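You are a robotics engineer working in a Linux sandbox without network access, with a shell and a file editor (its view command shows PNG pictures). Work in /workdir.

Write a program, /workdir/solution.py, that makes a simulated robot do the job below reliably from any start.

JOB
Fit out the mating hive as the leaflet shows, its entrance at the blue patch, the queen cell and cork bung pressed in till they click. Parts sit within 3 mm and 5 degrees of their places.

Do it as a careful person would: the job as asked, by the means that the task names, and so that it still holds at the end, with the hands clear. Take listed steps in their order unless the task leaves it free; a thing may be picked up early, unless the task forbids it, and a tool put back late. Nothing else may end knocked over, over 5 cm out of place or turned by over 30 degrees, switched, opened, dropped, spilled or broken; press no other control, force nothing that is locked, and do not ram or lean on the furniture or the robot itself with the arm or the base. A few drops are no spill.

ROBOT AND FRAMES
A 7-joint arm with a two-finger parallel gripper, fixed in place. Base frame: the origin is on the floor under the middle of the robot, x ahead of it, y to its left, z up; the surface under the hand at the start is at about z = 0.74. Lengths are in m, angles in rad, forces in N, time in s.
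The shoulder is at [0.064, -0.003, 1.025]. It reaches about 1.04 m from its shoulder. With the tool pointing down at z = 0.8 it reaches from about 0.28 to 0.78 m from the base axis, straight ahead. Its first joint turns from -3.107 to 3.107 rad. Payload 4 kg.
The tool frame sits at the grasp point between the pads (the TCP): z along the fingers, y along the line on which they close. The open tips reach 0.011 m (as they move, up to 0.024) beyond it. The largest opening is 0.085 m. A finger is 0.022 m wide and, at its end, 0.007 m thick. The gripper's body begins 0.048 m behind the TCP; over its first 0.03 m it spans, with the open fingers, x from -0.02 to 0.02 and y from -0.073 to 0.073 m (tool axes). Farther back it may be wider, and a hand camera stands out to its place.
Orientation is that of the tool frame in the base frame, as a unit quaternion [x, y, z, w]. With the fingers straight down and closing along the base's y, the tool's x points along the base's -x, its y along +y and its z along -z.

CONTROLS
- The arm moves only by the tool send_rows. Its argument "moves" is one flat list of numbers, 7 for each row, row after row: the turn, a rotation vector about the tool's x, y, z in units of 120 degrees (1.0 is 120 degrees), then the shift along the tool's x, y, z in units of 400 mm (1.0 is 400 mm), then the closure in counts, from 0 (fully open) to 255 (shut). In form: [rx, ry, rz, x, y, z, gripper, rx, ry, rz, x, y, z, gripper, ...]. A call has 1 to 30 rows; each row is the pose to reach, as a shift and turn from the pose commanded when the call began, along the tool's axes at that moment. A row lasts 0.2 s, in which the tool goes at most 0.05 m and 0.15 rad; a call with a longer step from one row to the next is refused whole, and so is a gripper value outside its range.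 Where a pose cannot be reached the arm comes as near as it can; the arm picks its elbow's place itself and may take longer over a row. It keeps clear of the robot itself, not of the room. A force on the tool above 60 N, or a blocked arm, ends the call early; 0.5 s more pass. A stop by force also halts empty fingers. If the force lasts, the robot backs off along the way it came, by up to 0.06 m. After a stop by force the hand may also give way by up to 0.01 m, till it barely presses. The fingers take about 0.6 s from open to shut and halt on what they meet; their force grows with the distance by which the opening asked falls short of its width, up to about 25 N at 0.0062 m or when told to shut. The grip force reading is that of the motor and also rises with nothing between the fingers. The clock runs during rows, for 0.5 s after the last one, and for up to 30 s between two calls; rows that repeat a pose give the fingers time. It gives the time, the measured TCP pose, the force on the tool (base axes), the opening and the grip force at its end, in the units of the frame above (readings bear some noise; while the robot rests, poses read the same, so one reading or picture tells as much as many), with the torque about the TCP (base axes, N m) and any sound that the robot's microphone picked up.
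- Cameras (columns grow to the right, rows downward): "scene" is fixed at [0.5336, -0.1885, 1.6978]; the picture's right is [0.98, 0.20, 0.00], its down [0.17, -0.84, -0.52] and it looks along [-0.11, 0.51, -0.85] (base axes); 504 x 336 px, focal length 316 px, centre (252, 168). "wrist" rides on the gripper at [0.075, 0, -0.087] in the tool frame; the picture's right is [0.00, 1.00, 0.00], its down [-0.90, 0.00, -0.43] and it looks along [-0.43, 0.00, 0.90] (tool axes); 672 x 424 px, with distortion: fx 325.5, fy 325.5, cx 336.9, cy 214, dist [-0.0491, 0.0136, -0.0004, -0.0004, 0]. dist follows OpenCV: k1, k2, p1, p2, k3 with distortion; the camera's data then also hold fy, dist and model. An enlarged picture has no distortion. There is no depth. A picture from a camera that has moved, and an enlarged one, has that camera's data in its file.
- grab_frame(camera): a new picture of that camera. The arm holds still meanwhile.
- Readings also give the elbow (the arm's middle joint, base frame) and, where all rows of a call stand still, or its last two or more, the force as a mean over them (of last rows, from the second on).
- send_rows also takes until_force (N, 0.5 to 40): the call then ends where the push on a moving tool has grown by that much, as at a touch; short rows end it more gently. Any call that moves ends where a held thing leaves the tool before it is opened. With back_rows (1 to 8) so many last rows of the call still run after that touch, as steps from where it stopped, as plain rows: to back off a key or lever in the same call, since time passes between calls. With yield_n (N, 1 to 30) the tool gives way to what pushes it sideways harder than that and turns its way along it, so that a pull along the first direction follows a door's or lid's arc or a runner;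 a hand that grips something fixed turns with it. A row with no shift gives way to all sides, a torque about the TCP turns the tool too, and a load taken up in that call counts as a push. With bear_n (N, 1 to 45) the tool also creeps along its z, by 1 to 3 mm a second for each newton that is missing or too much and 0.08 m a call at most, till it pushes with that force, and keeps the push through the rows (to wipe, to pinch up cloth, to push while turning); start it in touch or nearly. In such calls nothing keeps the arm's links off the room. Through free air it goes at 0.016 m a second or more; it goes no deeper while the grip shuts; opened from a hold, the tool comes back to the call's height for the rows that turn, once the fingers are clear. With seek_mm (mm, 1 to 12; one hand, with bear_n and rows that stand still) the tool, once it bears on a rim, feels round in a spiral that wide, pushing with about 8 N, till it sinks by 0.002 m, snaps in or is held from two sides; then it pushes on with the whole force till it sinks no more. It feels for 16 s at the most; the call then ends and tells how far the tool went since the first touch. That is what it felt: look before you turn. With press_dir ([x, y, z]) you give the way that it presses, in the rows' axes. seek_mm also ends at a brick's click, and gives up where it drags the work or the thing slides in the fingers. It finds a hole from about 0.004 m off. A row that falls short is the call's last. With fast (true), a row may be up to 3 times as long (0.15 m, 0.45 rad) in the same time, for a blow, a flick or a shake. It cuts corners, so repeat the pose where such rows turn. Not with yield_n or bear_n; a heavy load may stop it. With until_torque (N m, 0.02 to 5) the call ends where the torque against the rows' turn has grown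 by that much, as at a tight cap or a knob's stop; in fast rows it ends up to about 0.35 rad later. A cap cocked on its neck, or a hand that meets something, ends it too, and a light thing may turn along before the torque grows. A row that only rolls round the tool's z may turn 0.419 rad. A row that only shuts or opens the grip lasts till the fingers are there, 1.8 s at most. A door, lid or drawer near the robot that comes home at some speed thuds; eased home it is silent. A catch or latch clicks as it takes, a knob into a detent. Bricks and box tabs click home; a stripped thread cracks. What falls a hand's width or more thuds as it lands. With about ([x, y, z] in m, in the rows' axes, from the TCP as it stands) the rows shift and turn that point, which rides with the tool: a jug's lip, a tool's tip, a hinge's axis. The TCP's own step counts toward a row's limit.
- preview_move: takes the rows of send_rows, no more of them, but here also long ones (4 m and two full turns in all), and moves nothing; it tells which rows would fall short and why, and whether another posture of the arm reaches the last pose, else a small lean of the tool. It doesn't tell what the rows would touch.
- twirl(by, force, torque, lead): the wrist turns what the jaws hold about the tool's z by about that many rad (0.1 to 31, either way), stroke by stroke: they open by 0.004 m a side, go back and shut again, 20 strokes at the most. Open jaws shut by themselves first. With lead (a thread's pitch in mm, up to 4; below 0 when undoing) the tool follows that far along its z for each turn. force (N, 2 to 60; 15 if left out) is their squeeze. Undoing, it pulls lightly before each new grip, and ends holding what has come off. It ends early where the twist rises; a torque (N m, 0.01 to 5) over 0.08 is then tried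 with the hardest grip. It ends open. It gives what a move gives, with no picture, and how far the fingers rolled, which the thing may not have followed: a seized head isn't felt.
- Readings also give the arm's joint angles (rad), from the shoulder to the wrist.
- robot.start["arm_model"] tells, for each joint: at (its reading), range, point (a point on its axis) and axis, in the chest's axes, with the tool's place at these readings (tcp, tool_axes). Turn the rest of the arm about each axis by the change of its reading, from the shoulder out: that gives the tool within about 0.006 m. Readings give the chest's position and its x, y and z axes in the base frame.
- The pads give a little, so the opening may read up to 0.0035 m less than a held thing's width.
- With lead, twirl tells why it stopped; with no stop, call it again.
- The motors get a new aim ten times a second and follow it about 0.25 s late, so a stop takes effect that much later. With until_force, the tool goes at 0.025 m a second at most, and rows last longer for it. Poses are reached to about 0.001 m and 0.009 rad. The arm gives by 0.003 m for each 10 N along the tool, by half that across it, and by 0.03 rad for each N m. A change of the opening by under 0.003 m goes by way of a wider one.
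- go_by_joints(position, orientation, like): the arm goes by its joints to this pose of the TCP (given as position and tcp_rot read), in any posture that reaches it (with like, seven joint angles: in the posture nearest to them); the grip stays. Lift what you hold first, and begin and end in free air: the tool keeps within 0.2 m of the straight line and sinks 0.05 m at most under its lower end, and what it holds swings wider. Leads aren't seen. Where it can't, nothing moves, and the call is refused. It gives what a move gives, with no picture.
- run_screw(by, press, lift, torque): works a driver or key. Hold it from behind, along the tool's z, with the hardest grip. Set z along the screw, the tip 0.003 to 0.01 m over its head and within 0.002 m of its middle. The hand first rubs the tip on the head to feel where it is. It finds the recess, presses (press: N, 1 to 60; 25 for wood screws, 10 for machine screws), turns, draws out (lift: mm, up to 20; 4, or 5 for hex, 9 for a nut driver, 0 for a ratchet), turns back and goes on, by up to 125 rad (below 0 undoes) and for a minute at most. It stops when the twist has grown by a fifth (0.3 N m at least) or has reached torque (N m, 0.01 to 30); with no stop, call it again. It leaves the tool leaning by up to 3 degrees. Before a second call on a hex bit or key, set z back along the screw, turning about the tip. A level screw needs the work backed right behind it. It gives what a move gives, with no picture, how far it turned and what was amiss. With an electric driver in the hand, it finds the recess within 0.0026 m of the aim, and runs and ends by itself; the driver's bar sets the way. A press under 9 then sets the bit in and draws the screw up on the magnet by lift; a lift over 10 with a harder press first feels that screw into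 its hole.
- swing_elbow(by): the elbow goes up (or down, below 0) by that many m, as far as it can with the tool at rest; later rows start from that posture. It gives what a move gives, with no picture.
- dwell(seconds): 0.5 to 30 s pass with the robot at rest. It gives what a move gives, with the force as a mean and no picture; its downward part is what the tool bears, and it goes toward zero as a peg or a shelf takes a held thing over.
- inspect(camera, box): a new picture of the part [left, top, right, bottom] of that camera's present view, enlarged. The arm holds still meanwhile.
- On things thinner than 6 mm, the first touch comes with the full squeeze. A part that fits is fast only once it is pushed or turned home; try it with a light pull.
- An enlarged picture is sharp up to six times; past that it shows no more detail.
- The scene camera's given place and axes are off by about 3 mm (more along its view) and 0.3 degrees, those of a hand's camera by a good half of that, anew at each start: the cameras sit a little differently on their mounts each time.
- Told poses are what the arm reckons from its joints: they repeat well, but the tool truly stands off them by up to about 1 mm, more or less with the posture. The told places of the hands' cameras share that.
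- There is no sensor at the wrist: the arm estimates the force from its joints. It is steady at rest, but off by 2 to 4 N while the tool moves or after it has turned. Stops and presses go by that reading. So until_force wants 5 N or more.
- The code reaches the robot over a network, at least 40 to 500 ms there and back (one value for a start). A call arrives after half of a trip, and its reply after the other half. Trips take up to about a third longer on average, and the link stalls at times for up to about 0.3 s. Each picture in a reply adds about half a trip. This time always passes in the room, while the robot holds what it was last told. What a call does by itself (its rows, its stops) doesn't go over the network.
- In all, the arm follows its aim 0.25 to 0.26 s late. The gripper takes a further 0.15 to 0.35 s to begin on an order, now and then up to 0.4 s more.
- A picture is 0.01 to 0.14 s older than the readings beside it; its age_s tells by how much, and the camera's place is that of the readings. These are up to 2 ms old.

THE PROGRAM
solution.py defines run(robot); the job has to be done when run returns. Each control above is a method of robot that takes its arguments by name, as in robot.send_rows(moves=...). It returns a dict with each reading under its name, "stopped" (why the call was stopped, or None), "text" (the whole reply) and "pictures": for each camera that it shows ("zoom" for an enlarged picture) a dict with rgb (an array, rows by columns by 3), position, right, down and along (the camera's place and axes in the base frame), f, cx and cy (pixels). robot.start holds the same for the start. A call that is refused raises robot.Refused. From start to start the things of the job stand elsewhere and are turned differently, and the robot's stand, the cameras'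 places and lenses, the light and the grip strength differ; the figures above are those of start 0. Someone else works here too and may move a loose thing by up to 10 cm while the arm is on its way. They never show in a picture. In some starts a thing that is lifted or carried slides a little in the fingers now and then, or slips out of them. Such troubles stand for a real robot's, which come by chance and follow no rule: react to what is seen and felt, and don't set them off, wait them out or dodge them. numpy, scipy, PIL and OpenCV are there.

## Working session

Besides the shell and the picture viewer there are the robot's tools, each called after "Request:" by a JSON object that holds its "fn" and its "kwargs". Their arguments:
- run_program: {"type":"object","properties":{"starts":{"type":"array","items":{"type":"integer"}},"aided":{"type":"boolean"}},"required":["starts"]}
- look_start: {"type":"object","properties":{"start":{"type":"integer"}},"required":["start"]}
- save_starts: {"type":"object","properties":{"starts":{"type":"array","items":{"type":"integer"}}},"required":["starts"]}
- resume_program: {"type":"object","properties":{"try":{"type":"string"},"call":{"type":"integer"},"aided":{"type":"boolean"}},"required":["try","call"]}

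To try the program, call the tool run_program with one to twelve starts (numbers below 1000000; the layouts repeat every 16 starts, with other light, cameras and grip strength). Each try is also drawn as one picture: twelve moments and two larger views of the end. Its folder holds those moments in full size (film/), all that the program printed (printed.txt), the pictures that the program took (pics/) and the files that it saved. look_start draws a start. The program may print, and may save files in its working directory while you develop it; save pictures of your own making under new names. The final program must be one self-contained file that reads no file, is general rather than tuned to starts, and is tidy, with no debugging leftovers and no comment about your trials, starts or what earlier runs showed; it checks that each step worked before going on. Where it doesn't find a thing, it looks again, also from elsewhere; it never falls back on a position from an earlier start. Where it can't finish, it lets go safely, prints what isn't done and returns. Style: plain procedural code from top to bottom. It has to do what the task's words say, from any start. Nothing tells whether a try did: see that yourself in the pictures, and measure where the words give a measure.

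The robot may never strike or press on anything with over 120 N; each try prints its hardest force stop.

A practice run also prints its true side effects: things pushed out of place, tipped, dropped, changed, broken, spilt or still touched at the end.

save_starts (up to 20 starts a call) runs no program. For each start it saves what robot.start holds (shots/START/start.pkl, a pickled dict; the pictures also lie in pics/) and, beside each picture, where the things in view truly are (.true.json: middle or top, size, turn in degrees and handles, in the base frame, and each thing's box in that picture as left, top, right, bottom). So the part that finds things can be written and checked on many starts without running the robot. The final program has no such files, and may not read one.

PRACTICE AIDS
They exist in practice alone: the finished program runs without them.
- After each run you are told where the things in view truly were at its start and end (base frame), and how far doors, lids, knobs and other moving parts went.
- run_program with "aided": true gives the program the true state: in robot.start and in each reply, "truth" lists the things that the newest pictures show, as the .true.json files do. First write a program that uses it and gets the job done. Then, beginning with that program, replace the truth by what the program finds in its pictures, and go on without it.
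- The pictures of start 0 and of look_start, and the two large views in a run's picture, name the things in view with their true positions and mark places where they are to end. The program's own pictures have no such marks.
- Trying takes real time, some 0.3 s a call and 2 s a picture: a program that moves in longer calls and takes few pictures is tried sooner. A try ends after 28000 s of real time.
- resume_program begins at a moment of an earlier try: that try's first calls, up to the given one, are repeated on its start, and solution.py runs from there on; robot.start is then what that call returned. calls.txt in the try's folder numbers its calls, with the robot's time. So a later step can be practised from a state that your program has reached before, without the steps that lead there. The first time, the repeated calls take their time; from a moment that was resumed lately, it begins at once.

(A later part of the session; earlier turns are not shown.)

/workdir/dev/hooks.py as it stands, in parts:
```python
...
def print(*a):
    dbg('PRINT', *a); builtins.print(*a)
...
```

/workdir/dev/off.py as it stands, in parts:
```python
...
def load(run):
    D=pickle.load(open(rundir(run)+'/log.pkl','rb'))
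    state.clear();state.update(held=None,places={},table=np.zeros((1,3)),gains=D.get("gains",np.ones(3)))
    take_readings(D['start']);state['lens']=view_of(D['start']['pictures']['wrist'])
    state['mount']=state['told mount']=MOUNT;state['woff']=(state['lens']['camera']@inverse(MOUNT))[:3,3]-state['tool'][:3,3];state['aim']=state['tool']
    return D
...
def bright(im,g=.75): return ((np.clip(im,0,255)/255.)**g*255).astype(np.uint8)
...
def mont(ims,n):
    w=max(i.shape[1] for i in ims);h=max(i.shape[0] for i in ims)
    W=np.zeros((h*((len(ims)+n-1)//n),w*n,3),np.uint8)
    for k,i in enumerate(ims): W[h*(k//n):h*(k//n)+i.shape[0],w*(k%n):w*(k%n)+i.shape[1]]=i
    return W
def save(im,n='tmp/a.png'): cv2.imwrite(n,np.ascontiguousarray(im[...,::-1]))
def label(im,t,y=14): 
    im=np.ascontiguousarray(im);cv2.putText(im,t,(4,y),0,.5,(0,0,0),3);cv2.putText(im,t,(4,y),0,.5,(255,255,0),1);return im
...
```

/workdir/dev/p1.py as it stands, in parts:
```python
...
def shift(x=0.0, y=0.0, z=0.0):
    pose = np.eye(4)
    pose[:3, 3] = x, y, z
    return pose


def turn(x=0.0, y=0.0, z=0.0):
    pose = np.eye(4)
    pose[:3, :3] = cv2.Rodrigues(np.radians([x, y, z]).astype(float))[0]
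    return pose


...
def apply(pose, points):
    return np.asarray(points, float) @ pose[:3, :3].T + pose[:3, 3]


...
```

View /workdir/tmp/a.png

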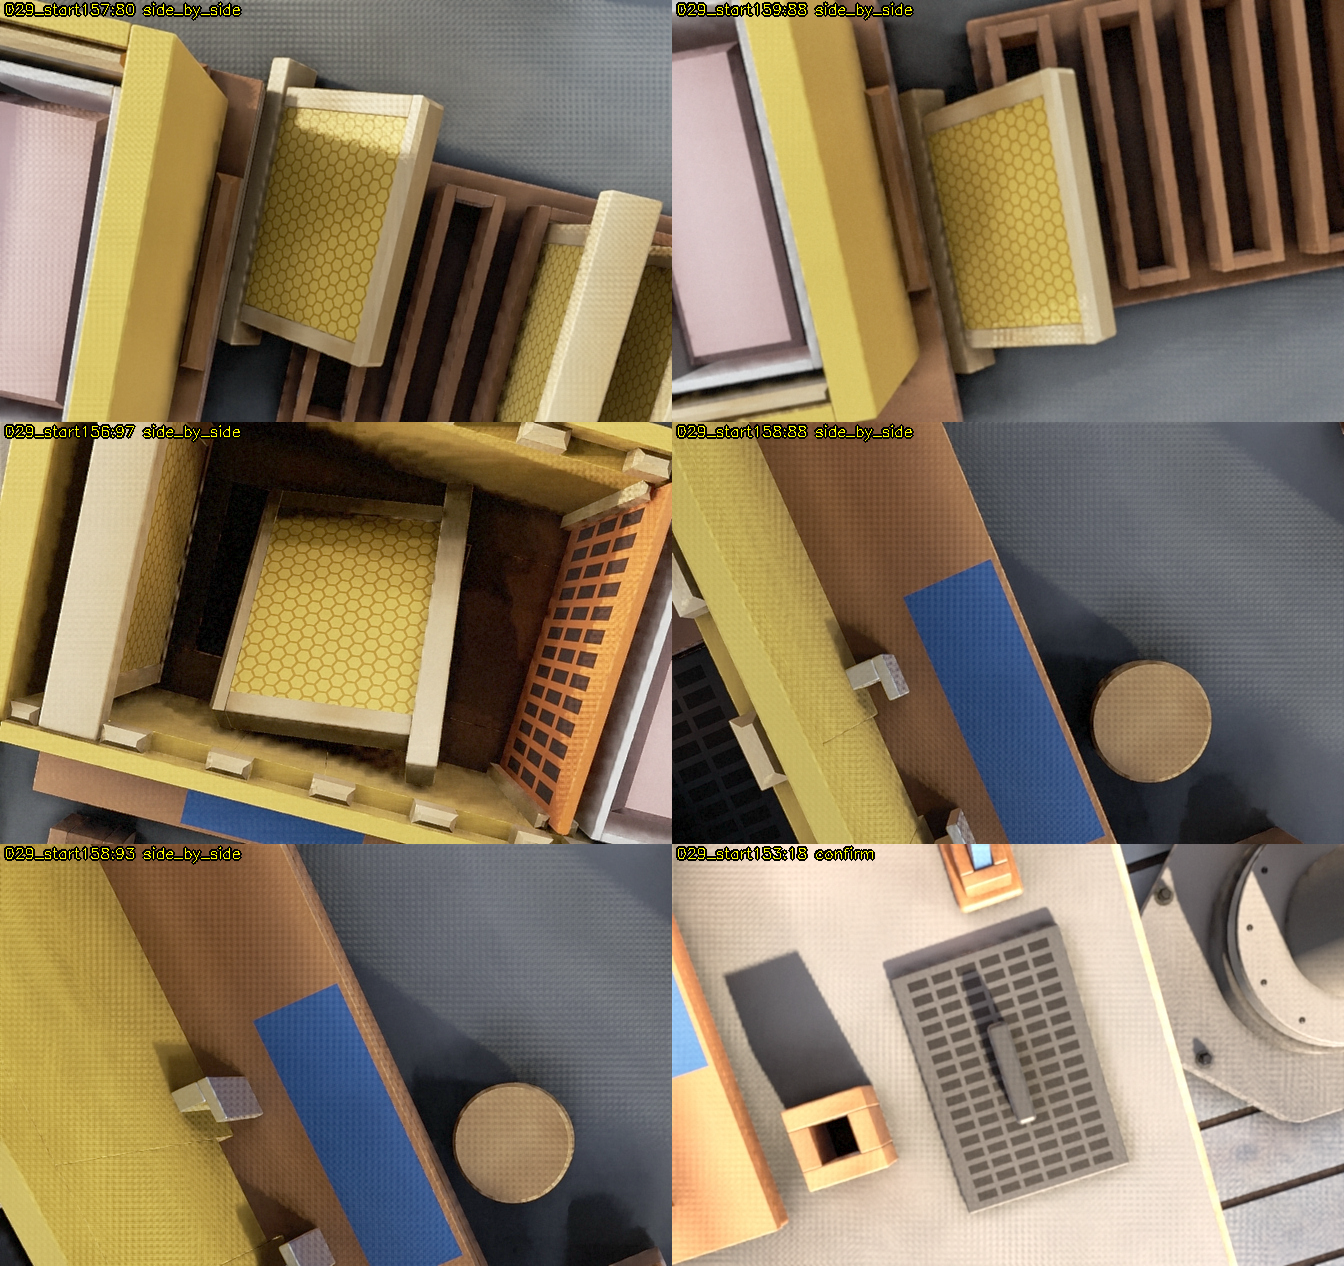

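```bash
cd /workdir; for d in runs/02[35679]_*; do [ -f $d/dev.txt ] && awk -v d=${d#runs/} '/ LOST /{sub(/^.*LOST /,""); split($0,a,"hive"); split(a[2],b,"]"); n=$0; sub(/ \[.*/,"",n); printf "\n%s %s at%s]", d, n, b[1]; w=1; next} w&&/closely/{sub(/^[^(]*\(np.float64\(/,""); split($0,c,"\x27"); printf " -> %s %s", substr(c[1],1,4), c[2]; w=0}' $d/dev.txt; done | cut -c1-170; echo
```

```text
023_start86 body at [ 8.6  1.9 34. ]
023_start95 cell at [251.  -76.2 156.6]
023_start95 cell at [202.1 -22.  150.2]
025_start109 frame 1 at [-99.4  -0.2  53.4] -> 0.64 [442.9 481.2 788.5] [ -0.82   0.12 135.  ]
025_start109 crown at [164.  -57.2 120.9] -> 0.85 [582.3 169.6 760.4] [ 15.68  -4.7  -32.02]
025_start109 roof at [-383.9 -117.1    5.9] -> 0.82 [158.4 600.6 739.7] [ -0.13   0.16 132.47]
025_start111 frame 5 at [354.9   1.   13.1] -> 0.65 [656.  196.6 747.8] [ -0.29   0.29 -45.02]
025_start86 frame 2 at [-66.3   0.3  25.3] -> 0.65 [357.9 566.4 788. ] [  1.6   -0.51 134.97]
025_start95 frame 5 at [ 43.5   3.3 118.5] -> 0.7) [430.4 429.4 872.5] [ 36.77  79.09 -41.17]
025_start95 frame 5 at [148.1   4.  146.1] -> 0.66 [464.9 398.5 874.8] [ 53.62  71.34 -56.98]
026_start118 body at [-122.1   35.1   30.4] -> 0.69 [211.6 778.3 739.6] [  0.07   0.01 -51.26]
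026_start119 body at [-279.8   31.9   72.3] -> 0.68 [240.4 752.8 740. ] [   0.18    0.04 -117.13]
026_start119 frame 1 at [-98.5  -0.3 116.8] -> 0.65 [338.2 517.9 788.6] [ -0.11  -0.54 -45.05]
026_start120 frame 3 at [-33.   -0.4  47.4] -> 0.64 [555.   11.6 787.9] [ -0.77  -0.26 -89.95]
026_start121 frame 2 at [235.1  -0.7   6.5] -> 0.79 [679.4 247.5 748.4] [ -0.06  -0.01 -45.16]
026_start121 frame 2 at [235.3  -0.2  -6.8] -> 0.79 [679.6 248.6 748.3] [ -0.03   0.03 -44.95]
026_start125 fondant at [  61.7 -198.7    5.2] -> 0.77 [414.7 228.1 740.4] [ -0.03   0.06 -34.6 ]
027_start132 frame 4 at [ 0.3 -0.4 64.9] -> 0.57 [475.7 439.2 787.5] [ -3.87   0.91 134.51]
027_start133 frame 1 at [128.7  16.1 117.9] -> 0.64 [ 500.  -166.9  770.7] [ 20.84 -20.22  88.16]
027_start137 fondant at [ 81.4 -75.6 117.8] -> 0.7) [420.3 230.5 740. ] [ -0.02  -0.18 142.62]
027_start137 frame 2 at [-67.5   0.1 118.5] -> 0.58 [462.9 461.7 790.2] [ -0.16   1.08 -45.02]
027_start141 frame 2 at [233.8  -0.4   5.1] -> 0.81 [678.4 246.8 748.2] [  0.03   0.06 135.1 ]
027_start141 frame 5 at [355.3   1.3  14.1] -> 0.8) [765.1 159.7 747.8] [ -1.59  -2.23 -45.52]
027_start143 frame 4 at [  2.6   1.5 118.5] -> 0.52 [406.3 448.8 788.7] [ -0.03  -0.74 -44.69]
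029_start150 frame 4 at [313.4   1.   19.5] -> 0.78 [629.4 297.9 747.6] [ -0.08  -0.01 -45.01]
029_start156 frame 2 at [234.7   1.   13.3] -> 0.84 [537.2 317.9 748.3] [ -0.08  -0.01 -45.07]
029_start156 frame 2 at [ 79.3  19.8 116.8] -> 0.4) [318.  523.6 802. ] [94.01 -1.9  86.96]
029_start157 frame 2 at [233.4   1.3  92.3] -> 0.56 [679.9 289.1 799.1] [-138.06   57.37   62.57]
029_start158 fondant at [  45.4 -205.9    5. ] -> 0.73 [348.7 -14.7 740.1] [ -0.02   0.13 -87.4 ]
029_start158 gate at [ -23.4 -165.5  132.6] -> 0.35 [452.7  27.4 785.1] [-83.77  37.82  38.16]
029_start159 frame 4 at [ 58.3  13.4 117.3] -> 0.42 [537.9 287.7 798.9] [-137.68   57.13   62.89]
```

```bash
cd /workdir; cat dev/p1.py
```

```text
"""Fit out the mating hive as its leaflet shows.

Every part has a small model (solids and edges).  The models are searched for
and fitted in the hand camera's pictures: on the table before a part is picked
up, in the fingers before it is put in, and in the hive afterwards.

Lengths are in mm and angles in degrees.  A pose is a 4 x 4 matrix.  A part's
own frame lies in the middle of its foot.  The hive's frame lies on the floor
board under the middle of the body, x toward the feeder, -y toward the entrance.
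"""
import cv2
import numpy as np
from scipy.ndimage import gaussian_filter1d
from scipy.optimize import least_squares
from scipy.spatial import ConvexHull, KDTree
from scipy.spatial.transform import Rotation

# What is known about the robot and the things while the program runs.
state = {}


# ---------------------------------------------------------------- poses

def shift(x=0.0, y=0.0, z=0.0):
    pose = np.eye(4)
    pose[:3, 3] = x, y, z
    return pose


def turn(x=0.0, y=0.0, z=0.0):
    pose = np.eye(4)
    pose[:3, :3] = cv2.Rodrigues(np.radians([x, y, z]).astype(float))[0]
    return pose


def inverse(pose):
    return np.linalg.inv(pose)


def apply(pose, points):
    return np.asarray(points, float) @ pose[:3, :3].T + pose[:3, 3]


def rotation_of(pose):
    return Rotation.from_matrix(pose[:3, :3]).as_rotvec(degrees=True)


def length(vectors):
    return np.linalg.norm(vectors, axis=-1)


def unit(vectors):
    return np.asarray(vectors, float) / (length(vectors)[..., None] + 1e-12)


def heading(vector):
    return float(np.degrees(np.arctan2(vector[1], vector[0])))


def angle_between(a, b):
    return float(np.degrees(np.arccos(np.clip(unit(a) @ unit(b), -1, 1))))


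def wrap(angle):
    return (angle + 180.0) % 360.0 - 180.0


def sin(angle):
    return np.sin(np.radians(angle))


def cos(angle):
    return np.cos(np.radians(angle))


def blend(a, b, share):
    pose = a @ turn(*(rotation_of(inverse(a) @ b) * share))
    pose[:3, 3] += (b[:3, 3] - a[:3, 3]) * share
    return pose


UP = np.array([0.0, 0.0, 1.0])
DOWN = turn(x=180)
TABLE = 740.0
FLOOR_HEIGHT = 30.0
SHEET = shift(0, -26.8, 134) @ turn(x=62)  # the printed face in the leaflet's frame


# ---------------------------------------------------------------- shapes

def rectangle(x0, x1, y0, y1, z):
    return np.array([(x0, y0, z), (x1, y0, z), (x1, y1, z), (x0, y1, z)], float)


def centred(half_x, half_y, z, x=0.0, y=0.0):
    return rectangle(x - half_x, x + half_x, y - half_y, y + half_y, z)


def circle(radius, z, x=0.0, count=32):
    angles = np.linspace(0, 360, count, endpoint=False)
    return np.stack([x + radius * cos(angles), radius * sin(angles), np.full(count, z)], 1)


def outline(*rings):
    return [(a, b) for ring in rings for a, b in zip(ring, np.roll(ring, -1, 0))]


def rim_of(half_x, half_y, z):
    """Ten points on each side of a rectangle."""
    return np.concatenate([np.linspace(a, b, 12)[1:-1] for a, b in outline(centred(half_x, half_y, z))])


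def cage(low, high):
    return outline(low, high) + list(zip(low, high))


def solid(*rings):
    """A convex solid: its corners and the planes of its faces."""
    corners = np.concatenate(rings)
    planes = np.unique(ConvexHull(corners).equations.round(5), axis=0)
    return {"corners": corners, "planes": planes}


def depth_in(piece, points):
    """How deep the points lie in a solid; below 0 outside it."""
    return -(points @ piece["planes"][:, :3].T + piece["planes"][:, 3]).max(1)


def box(x0, x1, y0, y1, z0, z1):
    return solid(rectangle(x0, x1, y0, y1, z0), rectangle(x0, x1, y0, y1, z1))


def drum(radius, z0, z1):
    return solid(circle(radius, z0, count=16), circle(radius, z1, count=16))


def dotted(edges, spacing):
    """Points along edges, with the edges' directions."""
    points, ways = [np.zeros((0, 3))], [np.zeros((0, 3))]
    for a, b in np.array(edges, float).reshape(-1, 2, 3):
        count = max(1, int(length(b - a) / spacing))
        points.append(a + (b - a) * (np.arange(count)[:, None] + 0.5) / count)
        ways.append(np.tile(unit(b - a), (count, 1)))
    return np.concatenate(points), np.concatenate(ways)


def model(solids, edges=(), spacing=2.5, barrels=(), details=(), plain=False):
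    """Barrels (radius, z0, z1) are round sides, whose outline depends on the eye.  Details show only from near.
    A plain thing has one colour all over, so the edges within its silhouette are faint."""
    corners = np.concatenate([piece["corners"] for piece in solids])
    low, high = corners.min(0), corners.max(0)
    filling = np.random.default_rng(0).uniform(low, high, (1500, 3))
    inside = np.any([depth_in(piece, filling) > 0 for piece in solids], 0)
    return {"solids": solids, "dots": dotted(edges, spacing), "near dots": dotted([*edges, *details], spacing),
            "spacing": spacing, "barrels": barrels, "plain": plain, "corners": corners, "low": low, "high": high,
            "middle": (low + high) / 2, "size": length(high - low), "filling": filling[inside][:200],
            "dense filling": filling[inside]}


def floor_model():
    cleats = [box(x - 4, x + 4, -40, 40, 0, 10) for x in (-135, 135)]
    cleats += [box(x - 18, x + 18, y - 4, y + 4, 0, 10) for x in (-102, 102) for y in (-73, 73)]
    edges = outline(rectangle(-141, 141, -113, 79, 0), rectangle(-75, 5, -111, -86, 0), centred(51.1, 36.1, 0, x=-35))
    board = [box(-141, 141, -113, 79, -30, -6), box(-141, -86, -113, 79, -9, 0), box(16, 141, -113, 79, -9, 0),
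             box(-141, 141, -113, -36, -9, 0), box(-141, 141, 36, 79, -9, 0)]
    return model(board + cleats, edges)


def grille_model():
    slots = [centred(1.87, 4.2, 4.4, x=5.92 * (i - 7.5), y=10.1 * (j - 2.5)) for i in range(16) for j in range(6)]
    return model([box(-50, 50, -35, 35, 0, 4), box(-20, 20, -4, 4, 3, 17)],
                 outline(centred(50, 35, 4)) + outline(centred(18, 4, 16))[::2], details=outline(*slots[::5]))


def body_model():
    solids = [box(-130, -119, -68, 68, 0, 100), box(119, 130, -68, 68, 0, 100)]
    edges = cage(centred(130, 68, 0), centred(130, 68, 100)) + outline(centred(119, 62, 100))
    spacers = [(x - 6.8, x + 6.8) for x in (-82.5, -49.5, -16.5, 16.5)] + [(-119, -108.7), (42.7, 54.5), (61, 119)]
    for side in (-1, 1):
        solids += [box(-130, 130, 62 * side, 68 * side, 0, 100), box(-130, 130, 56 * side, 68 * side, 0, 88)]
        edges += [((-119, 56 * side, z), (119, 56 * side, z)) for z in (0, 88)]
        for x0, x1 in spacers:
            solids.append(box(x0, x1, 56 * side, 63 * side, 87, 97))
            edges += outline(rectangle(x0, x1, 56 * side, 62 * side, 96.5))[0:2]
            edges += [((x0, 56 * side, 96.5), (x0, 62 * side, 96.5))]
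            edges += [((x, 56 * side, 88), (x, 56 * side, 96.5)) for x in (x0, x1)]
        for x0 in (51, 60.5):
            solids.append(box(x0, x0 + 4, 51 * side, 57 * side, 0, 86))
            edges += [((x, 51 * side, 0), (x, 51 * side, 83)) for x in (x0, x0 + 4)]
        solids.append(box(-35 + 22.7 * side, -35 + 28 * side, -78, -67, 0, 25))
        solids.append(box(-35 + 17 * side, -35 + 28 * side, -78, -75, 0, 25))
        edges += outline(rectangle(-35 + 17 * side, -35 + 28 * side, -78, -75, 25))
        edges += [((119 * side, -56, 0), (119 * side, 56, 0))]
    return model(solids, edges, spacing=2.8)


def slab_model(half_x, half_y, height, bevel, spacing, notch=()):
    """An upright block with bevels round its top and its foot."""
    foot, top = centred(half_x - bevel, half_y - bevel, 0), centred(half_x - bevel, half_y - bevel, height)
    low, high = centred(half_x, half_y, bevel), centred(half_x, half_y, height - bevel)
    cuts = [((x0, y, z0), (x1, y, z1)) for y in (-half_y, half_y) for (x0, z0), (x1, z1) in zip(notch, notch[1:])]
    return model([solid(foot, low, high, top)], cage(low, high) + cuts, spacing, details=outline(top, foot), plain=not notch)


def tub_model():
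    solids = [box(-25, 25, -53, 53, 0, 3)]
    for side in (-1, 1):
        solids += [box(22 * side, 25 * side, -53, 53, 0, 92), box(-25, 25, 50 * side, 53 * side, 0, 92)]
    return model(solids, cage(centred(25, 53, 0), centred(25, 53, 92)) + cage(centred(22, 50, 3), centred(22, 50, 92)))


def frame_model():
    edges = cage(centred(9, 61, 70.6), centred(9, 61, 79.4)) + cage(centred(6, 50, 0), centred(6, 50, 70))
    edges += [((x, y, 6), (x, y, 70)) for x in (-6, 6) for y in (-42, 42)]
    return model([box(-9, 9, -61, 61, 70.4, 79.6), box(-6, 6, -50, 50, 0, 80)], edges, spacing=2.0, plain=True)


def crown_model():
    edges = outline(centred(135, 73, 12), centred(10, 30, 26, x=10), circle(7.35, 12, x=-49.5), circle(13.2, 12, x=91))
    return model([box(-135, 135, -73, 73, 0, 12), box(0, 20, -30, 30, 10, 26)], edges)


def roof_model():
    edges = cage(centred(143, 81, 0), centred(143, 81, 42)) + outline(centred(60, 10, 42), centred(60, 10, 58))
    return model([box(-143, 143, -81, 81, 0, 42), box(-60, 60, -10, 10, 40, 58)], edges)


def bung_model():
    return model([drum(17, 6, 19), drum(16, 8, 20), drum(12.5, 0, 8)],
                 outline(circle(17, 19), circle(17, 6), circle(11.5, 0)),
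                 spacing=1.5, barrels=[(17, 6, 19)], details=outline(circle(16, 20)))


def cell_model():
    edges = outline(circle(12, 37), circle(12, 24), circle(7, 18, count=16),
                    circle(5, 16, count=16), circle(3, 0, count=12))
    return model([drum(12, 24, 37), drum(11, 26, 38), drum(7, 18, 28), drum(5, 5, 20), drum(3, 0, 7)], edges,
                 spacing=1.1, barrels=[(12, 24, 37), (7, 18, 24), (5, 5, 16)], details=outline(circle(11, 38)))


def leaflet_model():
    return model([solid(centred(210, 96.5, 0), apply(SHEET, centred(210, 148.5, 0)))],
                 outline(apply(SHEET, centred(210, 148.5, 0))), spacing=8)


def block_model():
    """The block that is meant to hold the queen cell."""
    return model([box(-16, 16, -16, 16, 0, 25.5)], outline(centred(16, 16, 27), centred(7.5, 7.5, 27)), spacing=2.0)


def pads_model():
    """The pads of the wide open fingers, in the tool's frame."""
    edges = []
    for side in (-1, 1):
        edges += [((x, y * side, -26), (x, y * side, 6)) for x, y in ((11, 44.19), (11, 49.31), (-11, 42.64))]
        edges += [((-x, 42.64 * side, z), (x, 42.64 * side, z)) for x, z in ((6, 11), (10, -26.5))]
        edges += [((11, 44.5 * side, -26.5), (11, 49 * side, -26.5))]
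    return model([box(-11, 11, 42.64 * side, 49.31 * side, -26.5, 11) for side in (-1, 1)], edges, spacing=1.0)


MODELS = {"floor": floor_model(), "grille": grille_model(), "body": body_model(),
          "gate": slab_model(22, 3, 52, 1, 1.0, ((-5, 0), (-5, 6), (5, 6), (5, 0))),
          "excluder": slab_model(2, 54.5, 96, 0.7, 2.0),
          "tub": tub_model(), "fondant": slab_model(18, 45, 80, 2.7, 2.0), "frame": frame_model(),
          "crown": crown_model(), "bung": bung_model(), "cell": cell_model(), "roof": roof_model(),
          "leaflet": leaflet_model(), "block": block_model(), "pads": pads_model(),
          "rack": model([box(-25, 25, -68, 68, -8, 0), box(-11, 11, -58, 58, -2, 20)]),
          "gatehead": model([box(-22, 22, -3, 3, 19, 52)], cage(centred(22, 3, 20), centred(22, 3, 51.3))[4:], 1.0),
          "stand": model([box(-27, 27, -8, 8, -5, 19)]),
          "robot": model([drum(62, 0, 400), box(-200, 130, -160, 160, -50, 10)])}


# How the frames and the excluder stand in their rack.
RACK = {**{f"frame {k + 1}": shift(40 * k - 80) for k in range(5)}, "excluder": shift(124.7) @ turn(y=3)}
MODELS["combs"] = model([solid(apply(pose, piece["corners"])) for name, pose in RACK.items()
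                         for piece in MODELS[name.split()[0]]["solids"]],
                        outline(*(centred(9, 61, 80, x=40 * k - 80) for k in range(5)), centred(2, 54.5, 96, x=129.7)))

# Ranges of hue, saturation and brightness.
COLOURS = {"floor": ((12, 37), (0.3, 0.82), (0.2, 1)), "grille": ((0, 360), (0, 0.4), (0, 0.38)),
           "body": ((29, 56), (0.42, 1), (0.15, 1)), "gate": ((200, 240), (0.28, 1), (0.15, 1)),
           "excluder": ((10, 35), (0.42, 1), (0.15, 1)), "tub": ((0, 360), (0, 0.29), (0.31, 1)),
           "fondant": ((-50, 36), (0, 0.47), (0.42, 1)), "frame": ((26, 54), (0.16, 0.9), (0.2, 1)),
           "crown": ((26, 53), (0.17, 0.66), (0.25, 1)), "bung": ((24, 43), (0.3, 0.73), (0.22, 1)),
           "cell": ((75, 155), (0.3, 1), (0.08, 1)), "roof": ((72, 158), (0.18, 0.6), (0.15, 1)),
           "combs": ((20, 54), (0.17, 0.9), (0.2, 1)), "block": ((12, 34), (0.4, 1), (0.08, 1))}
COLOURS["gatehead"] = COLOURS["gate"]
FLOOR_RGB = np.array([152, 101, 65])


def kind_of(name):
    return name.split()[0]


def model_of(name):
    return MODELS[kind_of(name)]


def corners_of(name, pose):
    return apply(pose, model_of(name)["corners"])


def middle_of(name, pose):
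    return apply(pose, model_of(name)["middle"])


def resting(name, attitude, height):
    """The pose in which a thing with that attitude rests at a height, with its middle over the origin."""
    x, y, _ = middle_of(name, attitude)
    return shift(-x, -y, height - corners_of(name, attitude)[:, 2].min()) @ attitude


def tip_reach(opening):
    """How far the finger tips stand beyond the TCP."""
    return -32.6 + np.sqrt(57.15 ** 2 - (opening / 2 - 4.9) ** 2)


def hand_model(opening):
    """The gripper with camera and wrist in the tool's frame; 'skin' are points on it."""
    opening = int(round(opening))
    hands = state.setdefault("hands", {})
    if opening not in hands:
        pad, tip = opening / 2, tip_reach(opening)
        swing = 33 - np.degrees(np.arcsin((pad - 5.2) / 57.3))
        knuckle, knuckle_z = 30.6 + 31.8 * cos(swing), -83.5 + 31.8 * sin(swing)
        pieces = [(circle(30, -62, count=12) * (0.7, 1.3, 1), circle(40, -85, count=12), 12),
                  (centred(20, 20, -48), centred(20, 38, -70), 10),
                  (circle(40, -85, count=12), circle(48, -150, count=12), 20),
                  (circle(48, -150, count=12), circle(55, -350, count=12), 30),
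                  (rectangle(58, 94, -22, 22, -78), rectangle(58, 106, -22, 22, -120), 12),
                  (rectangle(40, 76, -47, 47, -125), rectangle(40, 76, -47, 47, -170), 20),
                  (rectangle(-60, -35, -25, 25, -87), rectangle(-60, -35, -25, 25, -135), 14)]
        for side in (-1, 1):
            for half, (a0, a1, za), (b0, b1, zb), spacing in (
                    (11, (pad, pad + 7, tip), (pad, pad + 7, tip - 38), 3),
                    (7, (pad + 6, pad + 11.5, tip - 6), (pad + 6, pad + 14, tip - 11), 3),
                    (7, (pad + 6, pad + 14, tip - 11), (pad + 6, pad + 15, tip - 38), 5),
                    (14, (pad + 2, pad + 16, tip - 36), (pad + 2, pad + 33, tip - 56), 7),
                    (19.5, (pad + 2, pad + 14, tip - 39), (7, 19, -77), 7),
                    (14, (pad + 18, pad + 32, tip - 50), (knuckle - 7, knuckle + 6.5, knuckle_z + 2), 7),
                    (14, (35, knuckle + 6.5, knuckle_z + 2), (35, knuckle + 5, knuckle_z - 7), 9)):
                pieces.append((rectangle(-half, half, a0 * side, a1 * side, za),
                               rectangle(-half, half, b0 * side, b1 * side, zb), spacing))
        hands[opening] = model([solid(a, b) for a, b, _ in pieces])
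        hands[opening]["fingers"] = model(hands[opening]["solids"][7:])
        hands[opening]["skin"] = np.concatenate(
            [hands[opening]["corners"]] + [dotted(cage(a, b), spacing)[0] for a, b, spacing in pieces])
    return hands[opening]


def skin_of(name):
    """Points on the box round a part."""
    (x0, y0, z0), (x1, y1, z1) = model_of(name)["low"], model_of(name)["high"]
    low, high = rectangle(x0, x1, y0, y1, z0), rectangle(x0, x1, y0, y1, z1)
    ribs = [((x, y0, z0), (x, y1, z0)) for x in np.arange(x0, x1, 25)]
    return np.concatenate([low, high, dotted(cage(low, high) + ribs, 10)[0]])


def clearance(points, skip=(), enough=25.0):
    """The least distance from the points to the known things, up to enough."""
    least = enough
    for name, pose in state["places"].items():
        if name in skip:
            continue
        shape = model_of(name)
        local = apply(inverse(pose), points)
        local = local[((local > shape["low"] - least) & (local < shape["high"] + least)).all(1)]
        for piece in shape["solids"] if len(local) else ():
            least = min(least, -depth_in(piece, local).max())
    return least


def depth_in_things(points, skip=()):
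    """How deep each point lies in the table or in a known thing of a kind not skipped; below 0 outside them all."""
    return np.max([TABLE - points[:, 2]] + [depth_in(piece, apply(inverse(pose), points))
                                            for name, pose in state["places"].items() if kind_of(name) not in skip
                                            for piece in model_of(name)["solids"]], 0)


def hidden(eye, points, screens):
    """Which points lie behind one of the screens, given as (model, pose, growth)."""
    behind = np.zeros(len(points), bool)
    for shape, pose, growth in screens:
        back = inverse(pose)
        local, origin = apply(back, points), apply(back, eye)
        ways = origin - local + 1e-9
        near, far = (shape["low"] - 2 - local) / ways, (shape["high"] + 2 - local) / ways
        chosen = np.flatnonzero(np.maximum(np.minimum(near, far).max(1), 0) < np.maximum(near, far).min(1))
        for piece in shape["solids"] if len(chosen) else ():
            normals, offsets = piece["planes"][:, :3], piece["planes"][:, 3] - growth
            rate = ways[chosen] @ normals.T + 1e-12
            crossing = -(local[chosen] @ normals.T + offsets) / rate
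            enters = np.where(rate < 0, crossing, 0).max(1).clip(0)
            leaves = np.where(rate > 0, crossing, 1).min(1).clip(None, 1)
            behind[chosen[enters < leaves]] = True
    return behind
```

```bash
cd /workdir; cat > solution.py <<'E'
import numpy as np
def run(robot):
    print(robot.start["text"])
    print(np.degrees(robot.start["joint angles"]).round())
    for mv in ([0,0,0,.1,0,0,0],[0,0,0,-.1,0,0,0],[0,0,0,0,.1,0,0],[0,0,0,0,-.1,0,0],[0,0,0,0,0,.1,0]):
        print(mv, robot.preview_move(moves=mv)["text"][:300])
    print(robot.start.get("arm_model"))
E
```

```text
(no output)
```

Request:
{"fn": "resume_program", "kwargs": {"try": "028_start153", "call": 189}}

```text
start 153: the program ran to its end; ended at 363 s after 5 calls; force stops 0; side effects: none; picture: runs/030_start153/film.png
truly, at the start (base frame, m): hive body middle [0.299, 0.761, 0.79], turned -60.0 degrees; floor grille middle [0.28, 0.339, 0.748], turned -45.0 degrees; feeder tub middle [0.482, 0.188, 0.786], turned -51.0 degrees; comb frame middle [0.651, 0.276, 0.788], turned -45.0 degrees; fondant block middle [0.419, 0.229, 0.78], turned -37.0 degrees; comb frame middle [0.679, 0.247, 0.788], turned -45.0 degrees; comb frame middle [0.707, 0.219, 0.788], turned -45.0 degrees; comb frame middle [0.735, 0.191, 0.788], turned -45.0 degrees; entrance gate middle [0.339, 0.262, 0.771], turned -45.0 degrees; comb frame middle [0.764, 0.162, 0.788], turned -45.0 degrees; crown board middle [0.616, 0.055, 0.753], turned -50.0 degrees; hive roof middle [0.096, 0.665, 0.769], turned -44.0 degrees; queen excluder middle [0.797, 0.129, 0.796], turned -45.0 degrees; queen cell middle [0.267, 0.534, 0.759], turned -103.0 degrees; cork bung middle [0.346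, 0.518, 0.75], turned -115.0 degrees; leaflet middle [0.722, 0.491, 0.873], turned -49.0 degrees
truly, at the end (base frame, m): hive body middle [0.299, 0.761, 0.79], turned -60.0 degrees; floor grille middle [0.28, 0.339, 0.748], turned -45.0 degrees; feeder tub middle [0.482, 0.188, 0.786], turned -51.0 degrees; comb frame middle [0.651, 0.276, 0.788], turned -45.0 degrees; fondant block middle [0.419, 0.229, 0.78], turned -37.0 degrees; comb frame middle [0.679, 0.247, 0.788], turned -45.0 degrees; comb frame middle [0.707, 0.219, 0.788], turned -45.0 degrees; comb frame middle [0.735, 0.191, 0.788], turned -45.0 degrees; entrance gate middle [0.339, 0.262, 0.771], turned -45.0 degrees; comb frame middle [0.764, 0.162, 0.788], turned -45.0 degrees; crown board middle [0.616, 0.055, 0.753], turned -50.0 degrees; hive roof middle [0.096, 0.665, 0.769], turned -44.0 degrees; queen excluder middle [0.797, 0.129, 0.796], turned -45.0 degrees; queen cell middle [0.267, 0.534, 0.759], turned -103.0 degrees; cork bung middle [0.346, 0.518, 0.75], turned -115.0 degrees
clock: 361.6
position: [-0.0704, 0.5239, 1.2005]
tcp_rot: [0.572, 0.729, 0.231, -0.296]
wrist_force: [-2.3, 0.3, 0.3]
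torque: [0.05, 0.38, -0.36]
opening: 0.0853
grip_force: 0.1
joint angles: [1.571, 0.033, -0.25, 1.613, 0.016, 0.726, -0.012]
elbow: [0.0659, 0.0122, 1.445]
out of reach, approached as far as the arm can: row 2 (row 2: the arm would meet the robot's body; short by 0.0 m and 0.105 rad)
joints allow a turn about the tool's z of: [2.967, -1.047]
chest position: [0.0, -0.0, 1.0248]
chest axes: [[1.0, 0.0, 0.0], [0.0, 1.0, 0.0], [0.0, 0.0, 1.0]]
[ 90.   2. -14.  92.   1.  42.  -1.]
[0, 0, 0, 0.1, 0, 0, 0] would fall short: row 1 (row 1: the arm would meet the robot's body; short by 0.04 m and 0.0 rad; another posture of the arm reaches the last pose)
[0, 0, 0, -0.1, 0, 0, 0] every row is in reach
[0, 0, 0, 0, 0.1, 0, 0] would fall short: row 1 (row 1: the arm would meet the robot's body; short by 0.039 m and 0.0 rad; another posture of the arm reaches the last pose)
[0, 0, 0, 0, -0.1, 0, 0] would fall short: row 1 (row 1: the arm would meet the robot's body; short by 0.039 m and 0.0 rad; another posture of the arm reaches the last pose)
[0, 0, 0, 0, 0, 0.1, 0] would fall short: row 1 (row 1: the arm would meet the robot's body; short by 0.036 m and 0.0 rad; another posture of the arm reaches the last pose)
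{'at': [0.23963, 0.47578, -0.47717, 1.18403, 0.21206, 1.52786, 2.46126], 'range': [[-3.05433, 3.05433], [-2.19911, 2.19911], [-3.05433, 3.05433], [0.03491, 2.53073], [-3.05433, 3.05433], [-2.04204, 2.04204], [-3.05433, 3.05433]], 'point': [[0.06, 0.0, -0.1284], [0.0613, -0.0052, 0.0], [0.1564, 0.0115, 0.187], [0.2461, 0.0392, 0.3754], [0.4043, 0.175, 0.3681], [0.4865, 0.2416, 0.3637], [0.4866, 0.2419, 0.1962]], 'axis': [[0.0, 0.0, 1.0], [-0.2374, 0.9714, 0.0], [-0.445, -0.1088, -0.8889], [-0.6075, 0.766, 0.2104], [-0.7773, -0.6278, 0.0415], [-0.6283, 0.7779, 0.0], [-0.0011, -0.0009, 1.0]], 'slides': [False, False, False, False, False, False, False], 'tcp': [0.4867, 0.242, 0.0542], 'tool_axes': [[-1.0, 0.0009, -0.0011], [0.0009, 1.0, 0.001], [0.0011, 0.0009, -1.0]]}
```

```bash
cd /workdir; grep -h '>> send_rows.*out of reach' runs/02[5679]_*/dev.txt | grep -o '(row [0-9]*: [^;]*;' | sed 's/(row [0-9]*: //' | sort | uniq -c; for d in runs/02[45679]_*; do n=$(grep -c '>> send_rows.*out of reach' $d/dev.txt); u=$(grep -c UNWIND $d/dev.txt); r=$(grep -c REFUSED $d/dev.txt); [ $((n+u+r)) -gt 0 ] && echo -n "${d#runs/}:$n/$u/$r "; done; echo; grep -h -A2 '>> send_rows.*out of reach' runs/02[567]_*/dev.txt | cut -c1-250 | head -50
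```

```text
     25 the arm would meet the robot's body;
024_start100:0/2/2 024_start101:0/2/0 024_start102:11/11/50 024_start103:0/1/0 024_start96:0/1/0 024_start98:0/1/0 024_start99:0/1/0 025_start114:0/1/0 025_start117:0/1/0 026_start114:0/1/0 026_start123:0/1/0 026_start125:0/1/0 027_start130:0/1/0 027_start133:0/1/0 029_start153:25/12/5 
```

```bash
cd /workdir; ls runs/028_start153/film runs/029_start158/film | head -40; python3 -c "
import cv2,glob,numpy as np
a=[cv2.imread(f) for f in [sorted(glob.glob('runs/028_start153/film/*'))[-1], sorted(glob.glob('runs/029_start158/film/*'))[-1], sorted(glob.glob('runs/029_start153/film/*'))[-1], 'runs/028_start150/pics/000_scene.png']]
a=[cv2.resize(i,(672,448)) for i in a]
cv2.imwrite('tmp/a.png',np.vstack([np.hstack(a[:2]),np.hstack(a[2:])]))"
```

```text
runs/028_start153/film:
00_0s.png
01_27s.png
02_67s.png
03_98s.png
04_128s.png
05_164s.png
06_229s.png
07_285s.png
08_362s.png
09_456s.png
10_598s.png
11_698s.png

runs/029_start158/film:
00_0s.png
01_42s.png
02_75s.png
03_112s.png
04_176s.png
05_237s.png
06_325s.png
07_468s.png
08_643s.png
09_752s.png
10_882s.png
11_992s.png
```

View /workdir/tmp/a.png

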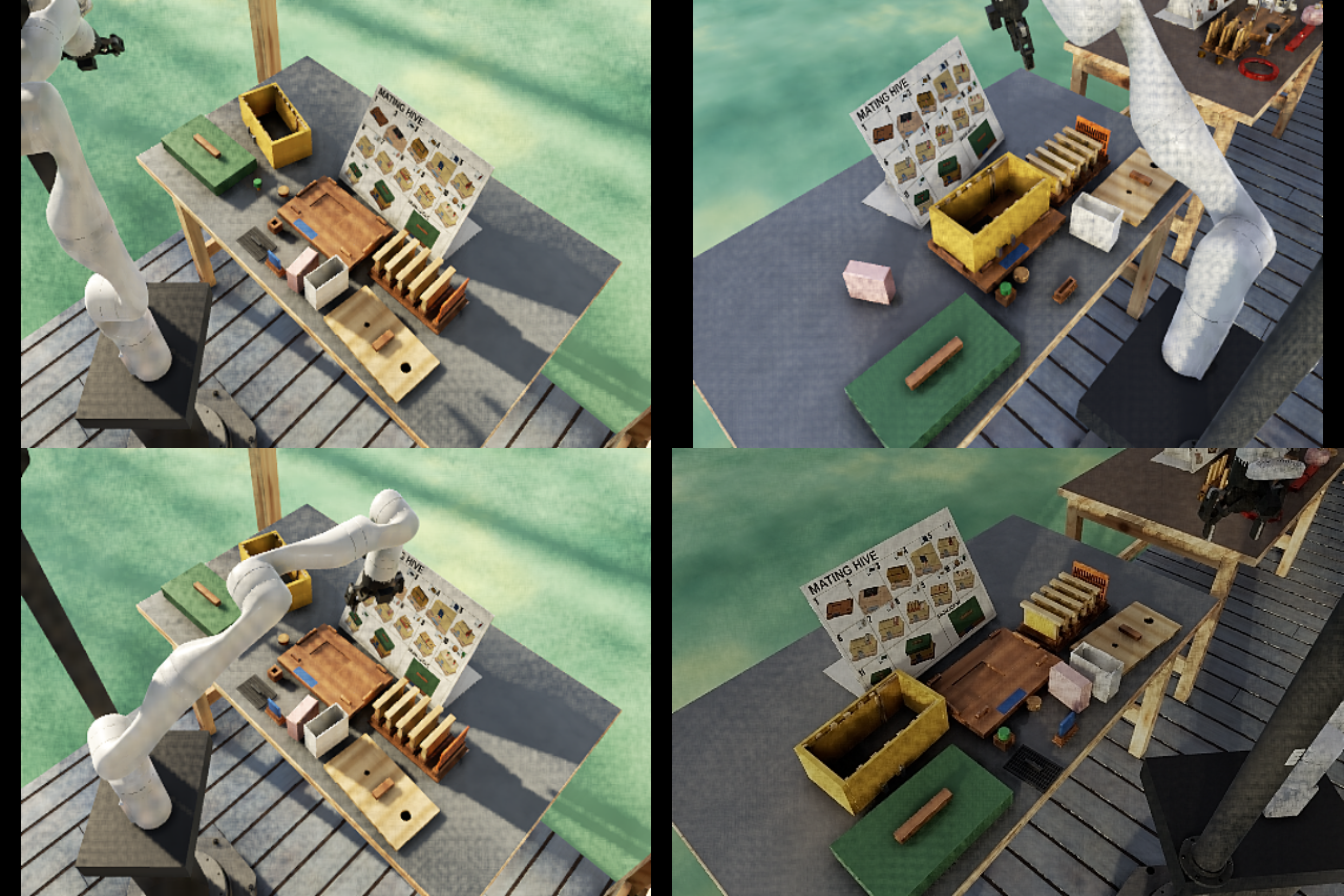

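```bash
cd /workdir; cat > tmp/mast.py <<'E'
exec(open('/workdir/dev/off.py').read())
import json
d=json.load(open('runs/028_start150/pics/000_scene.json'));print(d)
def hit(d,u,v,z):
    r=np.array(d['along'])+np.array(d['right'])*(u-d['cx'])/d['f']+np.array(d['down'])*(v-d['cy'])/d['f'];p=np.array(d['position']);return p+r*(z-p[2])/r[2]
im=cv2.imread('runs/028_start150/pics/000_scene.png');print(im.shape);k=im.shape[1]/672
print(hit(d,(1215-672)*k,(858-448)*k,.745))
A={'at': [0.23963, 0.47578, -0.47717, 1.18403, 0.21206, 1.52786, 2.46126], 'point': [[0.06, 0.0, -0.1284], [0.0613, -0.0052, 0.0], [0.1564, 0.0115, 0.187], [0.2461, 0.0392, 0.3754], [0.4043, 0.175, 0.3681], [0.4865, 0.2416, 0.3637], [0.4866, 0.2419, 0.1962]], 'axis': [[0.0, 0.0, 1.0], [-0.2374, 0.9714, 0.0], [-0.445, -0.1088, -0.8889], [-0.6075, 0.766, 0.2104], [-0.7773, -0.6278, 0.0415], [-0.6283, 0.7779, 0.0], [-0.0011, -0.0009, 1.0]], 'tcp': [0.4867, 0.242, 0.0542]}
def fk(q):
    T=np.eye(4);out=[]
    for p,a,q0,q1 in zip(A['point'],A['axis'],np.degrees(A['at']),q):
        out.append(apply(T,p));T=T@shift(*p)@turn(*(np.array(a)*(q1-q0)))@shift(*-np.array(p))
    return np.array(out+[apply(T,A['tcp'])])[[3,5,7]]+(0,0,1.025)
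for q in ([90,2,-14,92,1,42,-1],[80,56,-126,108,57,117,-134]): print(fk(q))
ims=[]
for f in sorted(glob.glob('runs/028_*/pics/000_scene.png')):
    d=json.load(open(f[:-3]+'json'));ims.append(label(cv2.resize(bright(cv2.imread(f)[...,::-1]),(336,224)),str(np.round(d['position'],2))))
save(mont(ims,4))
E
python3 tmp/mast.py
```

```text
{'position': [-0.3995, 0.5328, 1.5864], 'right': [-0.0758, -0.9971, 0.0], 'down': [-0.7117, 0.0541, -0.7004], 'along': [0.6984, -0.0531, -0.7138], 'f': 371.5, 'cx': 252.0, 'cy': 168.0, 'age_s': 0.032}
(336, 504, 3)
[-0.06  0.15  0.74]
[[ 0.07  0.01  1.45]
 [-0.02  0.32  1.42]
 [-0.07  0.53  1.2 ]]
[[ 0.14  0.34  1.26]
 [-0.13  0.2   1.36]
 [-0.11  0.28  1.06]]
```

View /workdir/tmp/a.png

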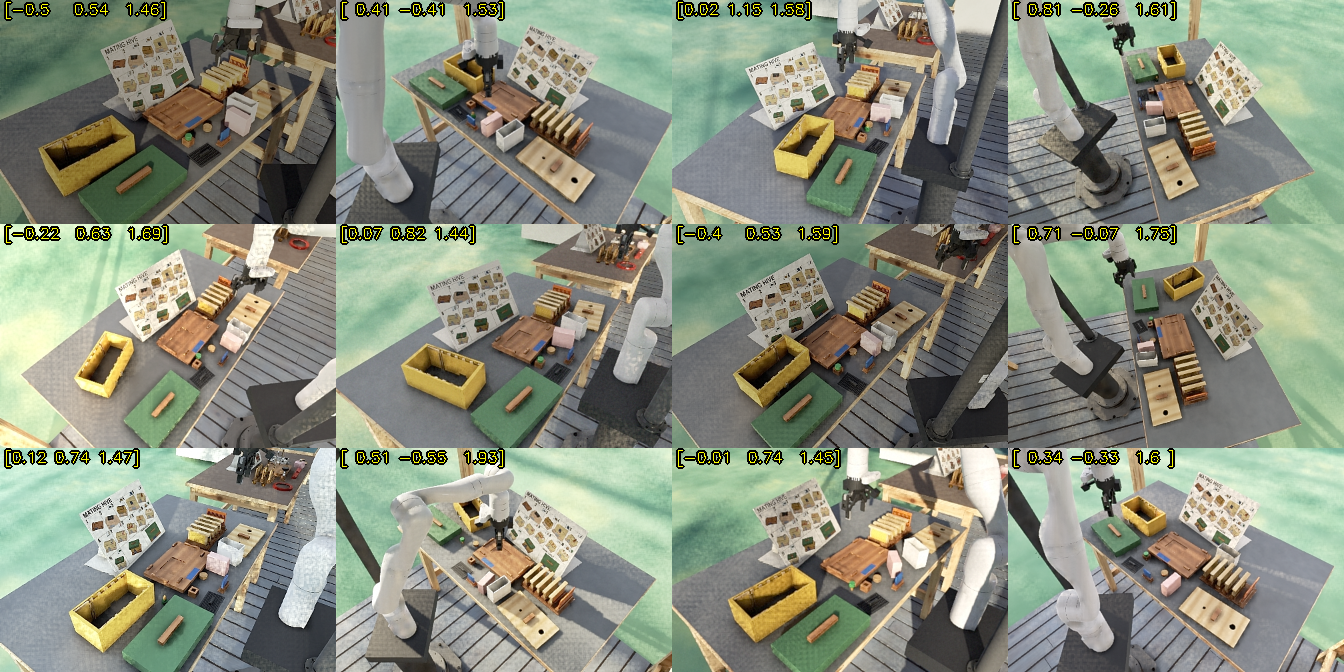

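Request:
{"fn": "save_starts", "kwargs": {"starts": [5000,5001,5002,5003,5004,5005,5006,5007,5008,5009,5010,5011,5012,5013,5014,5015,5016,5017,5018,5019]}}

```text
shots/5000: start.pkl, pics/000_scene.true.json, pics/000_wrist.true.json
shots/5001: start.pkl, pics/000_scene.true.json, pics/000_wrist.true.json
shots/5002: start.pkl, pics/000_scene.true.json, pics/000_wrist.true.json
shots/5003: start.pkl, pics/000_scene.true.json, pics/000_wrist.true.json
shots/5004: start.pkl, pics/000_scene.true.json, pics/000_wrist.true.json
shots/5005: start.pkl, pics/000_scene.true.json, pics/000_wrist.true.json
shots/5006: start.pkl, pics/000_scene.true.json, pics/000_wrist.true.json
shots/5007: start.pkl, pics/000_scene.true.json, pics/000_wrist.true.json
shots/5008: start.pkl, pics/000_scene.true.json, pics/000_wrist.true.json
shots/5009: start.pkl, pics/000_scene.true.json, pics/000_wrist.true.json
shots/5010: start.pkl, pics/000_scene.true.json, pics/000_wrist.true.json
shots/5011: start.pkl, pics/000_scene.true.json, pics/000_wrist.true.json
shots/5012: start.pkl, pics/000_scene.true.json, pics/000_wrist.true.json
shots/5013: start.pkl, pics/000_scene.true.json, pics/000_wrist.true.json
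shots/5014: start.pkl, pics/000_scene.true.json, pics/000_wrist.true.json
shots/5015: start.pkl, pics/000_scene.true.json, pics/000_wrist.true.json
shots/5016: start.pkl, pics/000_scene.true.json, pics/000_wrist.true.json
shots/5017: start.pkl, pics/000_scene.true.json, pics/000_wrist.true.json
shots/5018: start.pkl, pics/000_scene.true.json, pics/000_wrist.true.json
shots/5019: start.pkl, pics/000_scene.true.json, pics/000_wrist.true.json
```

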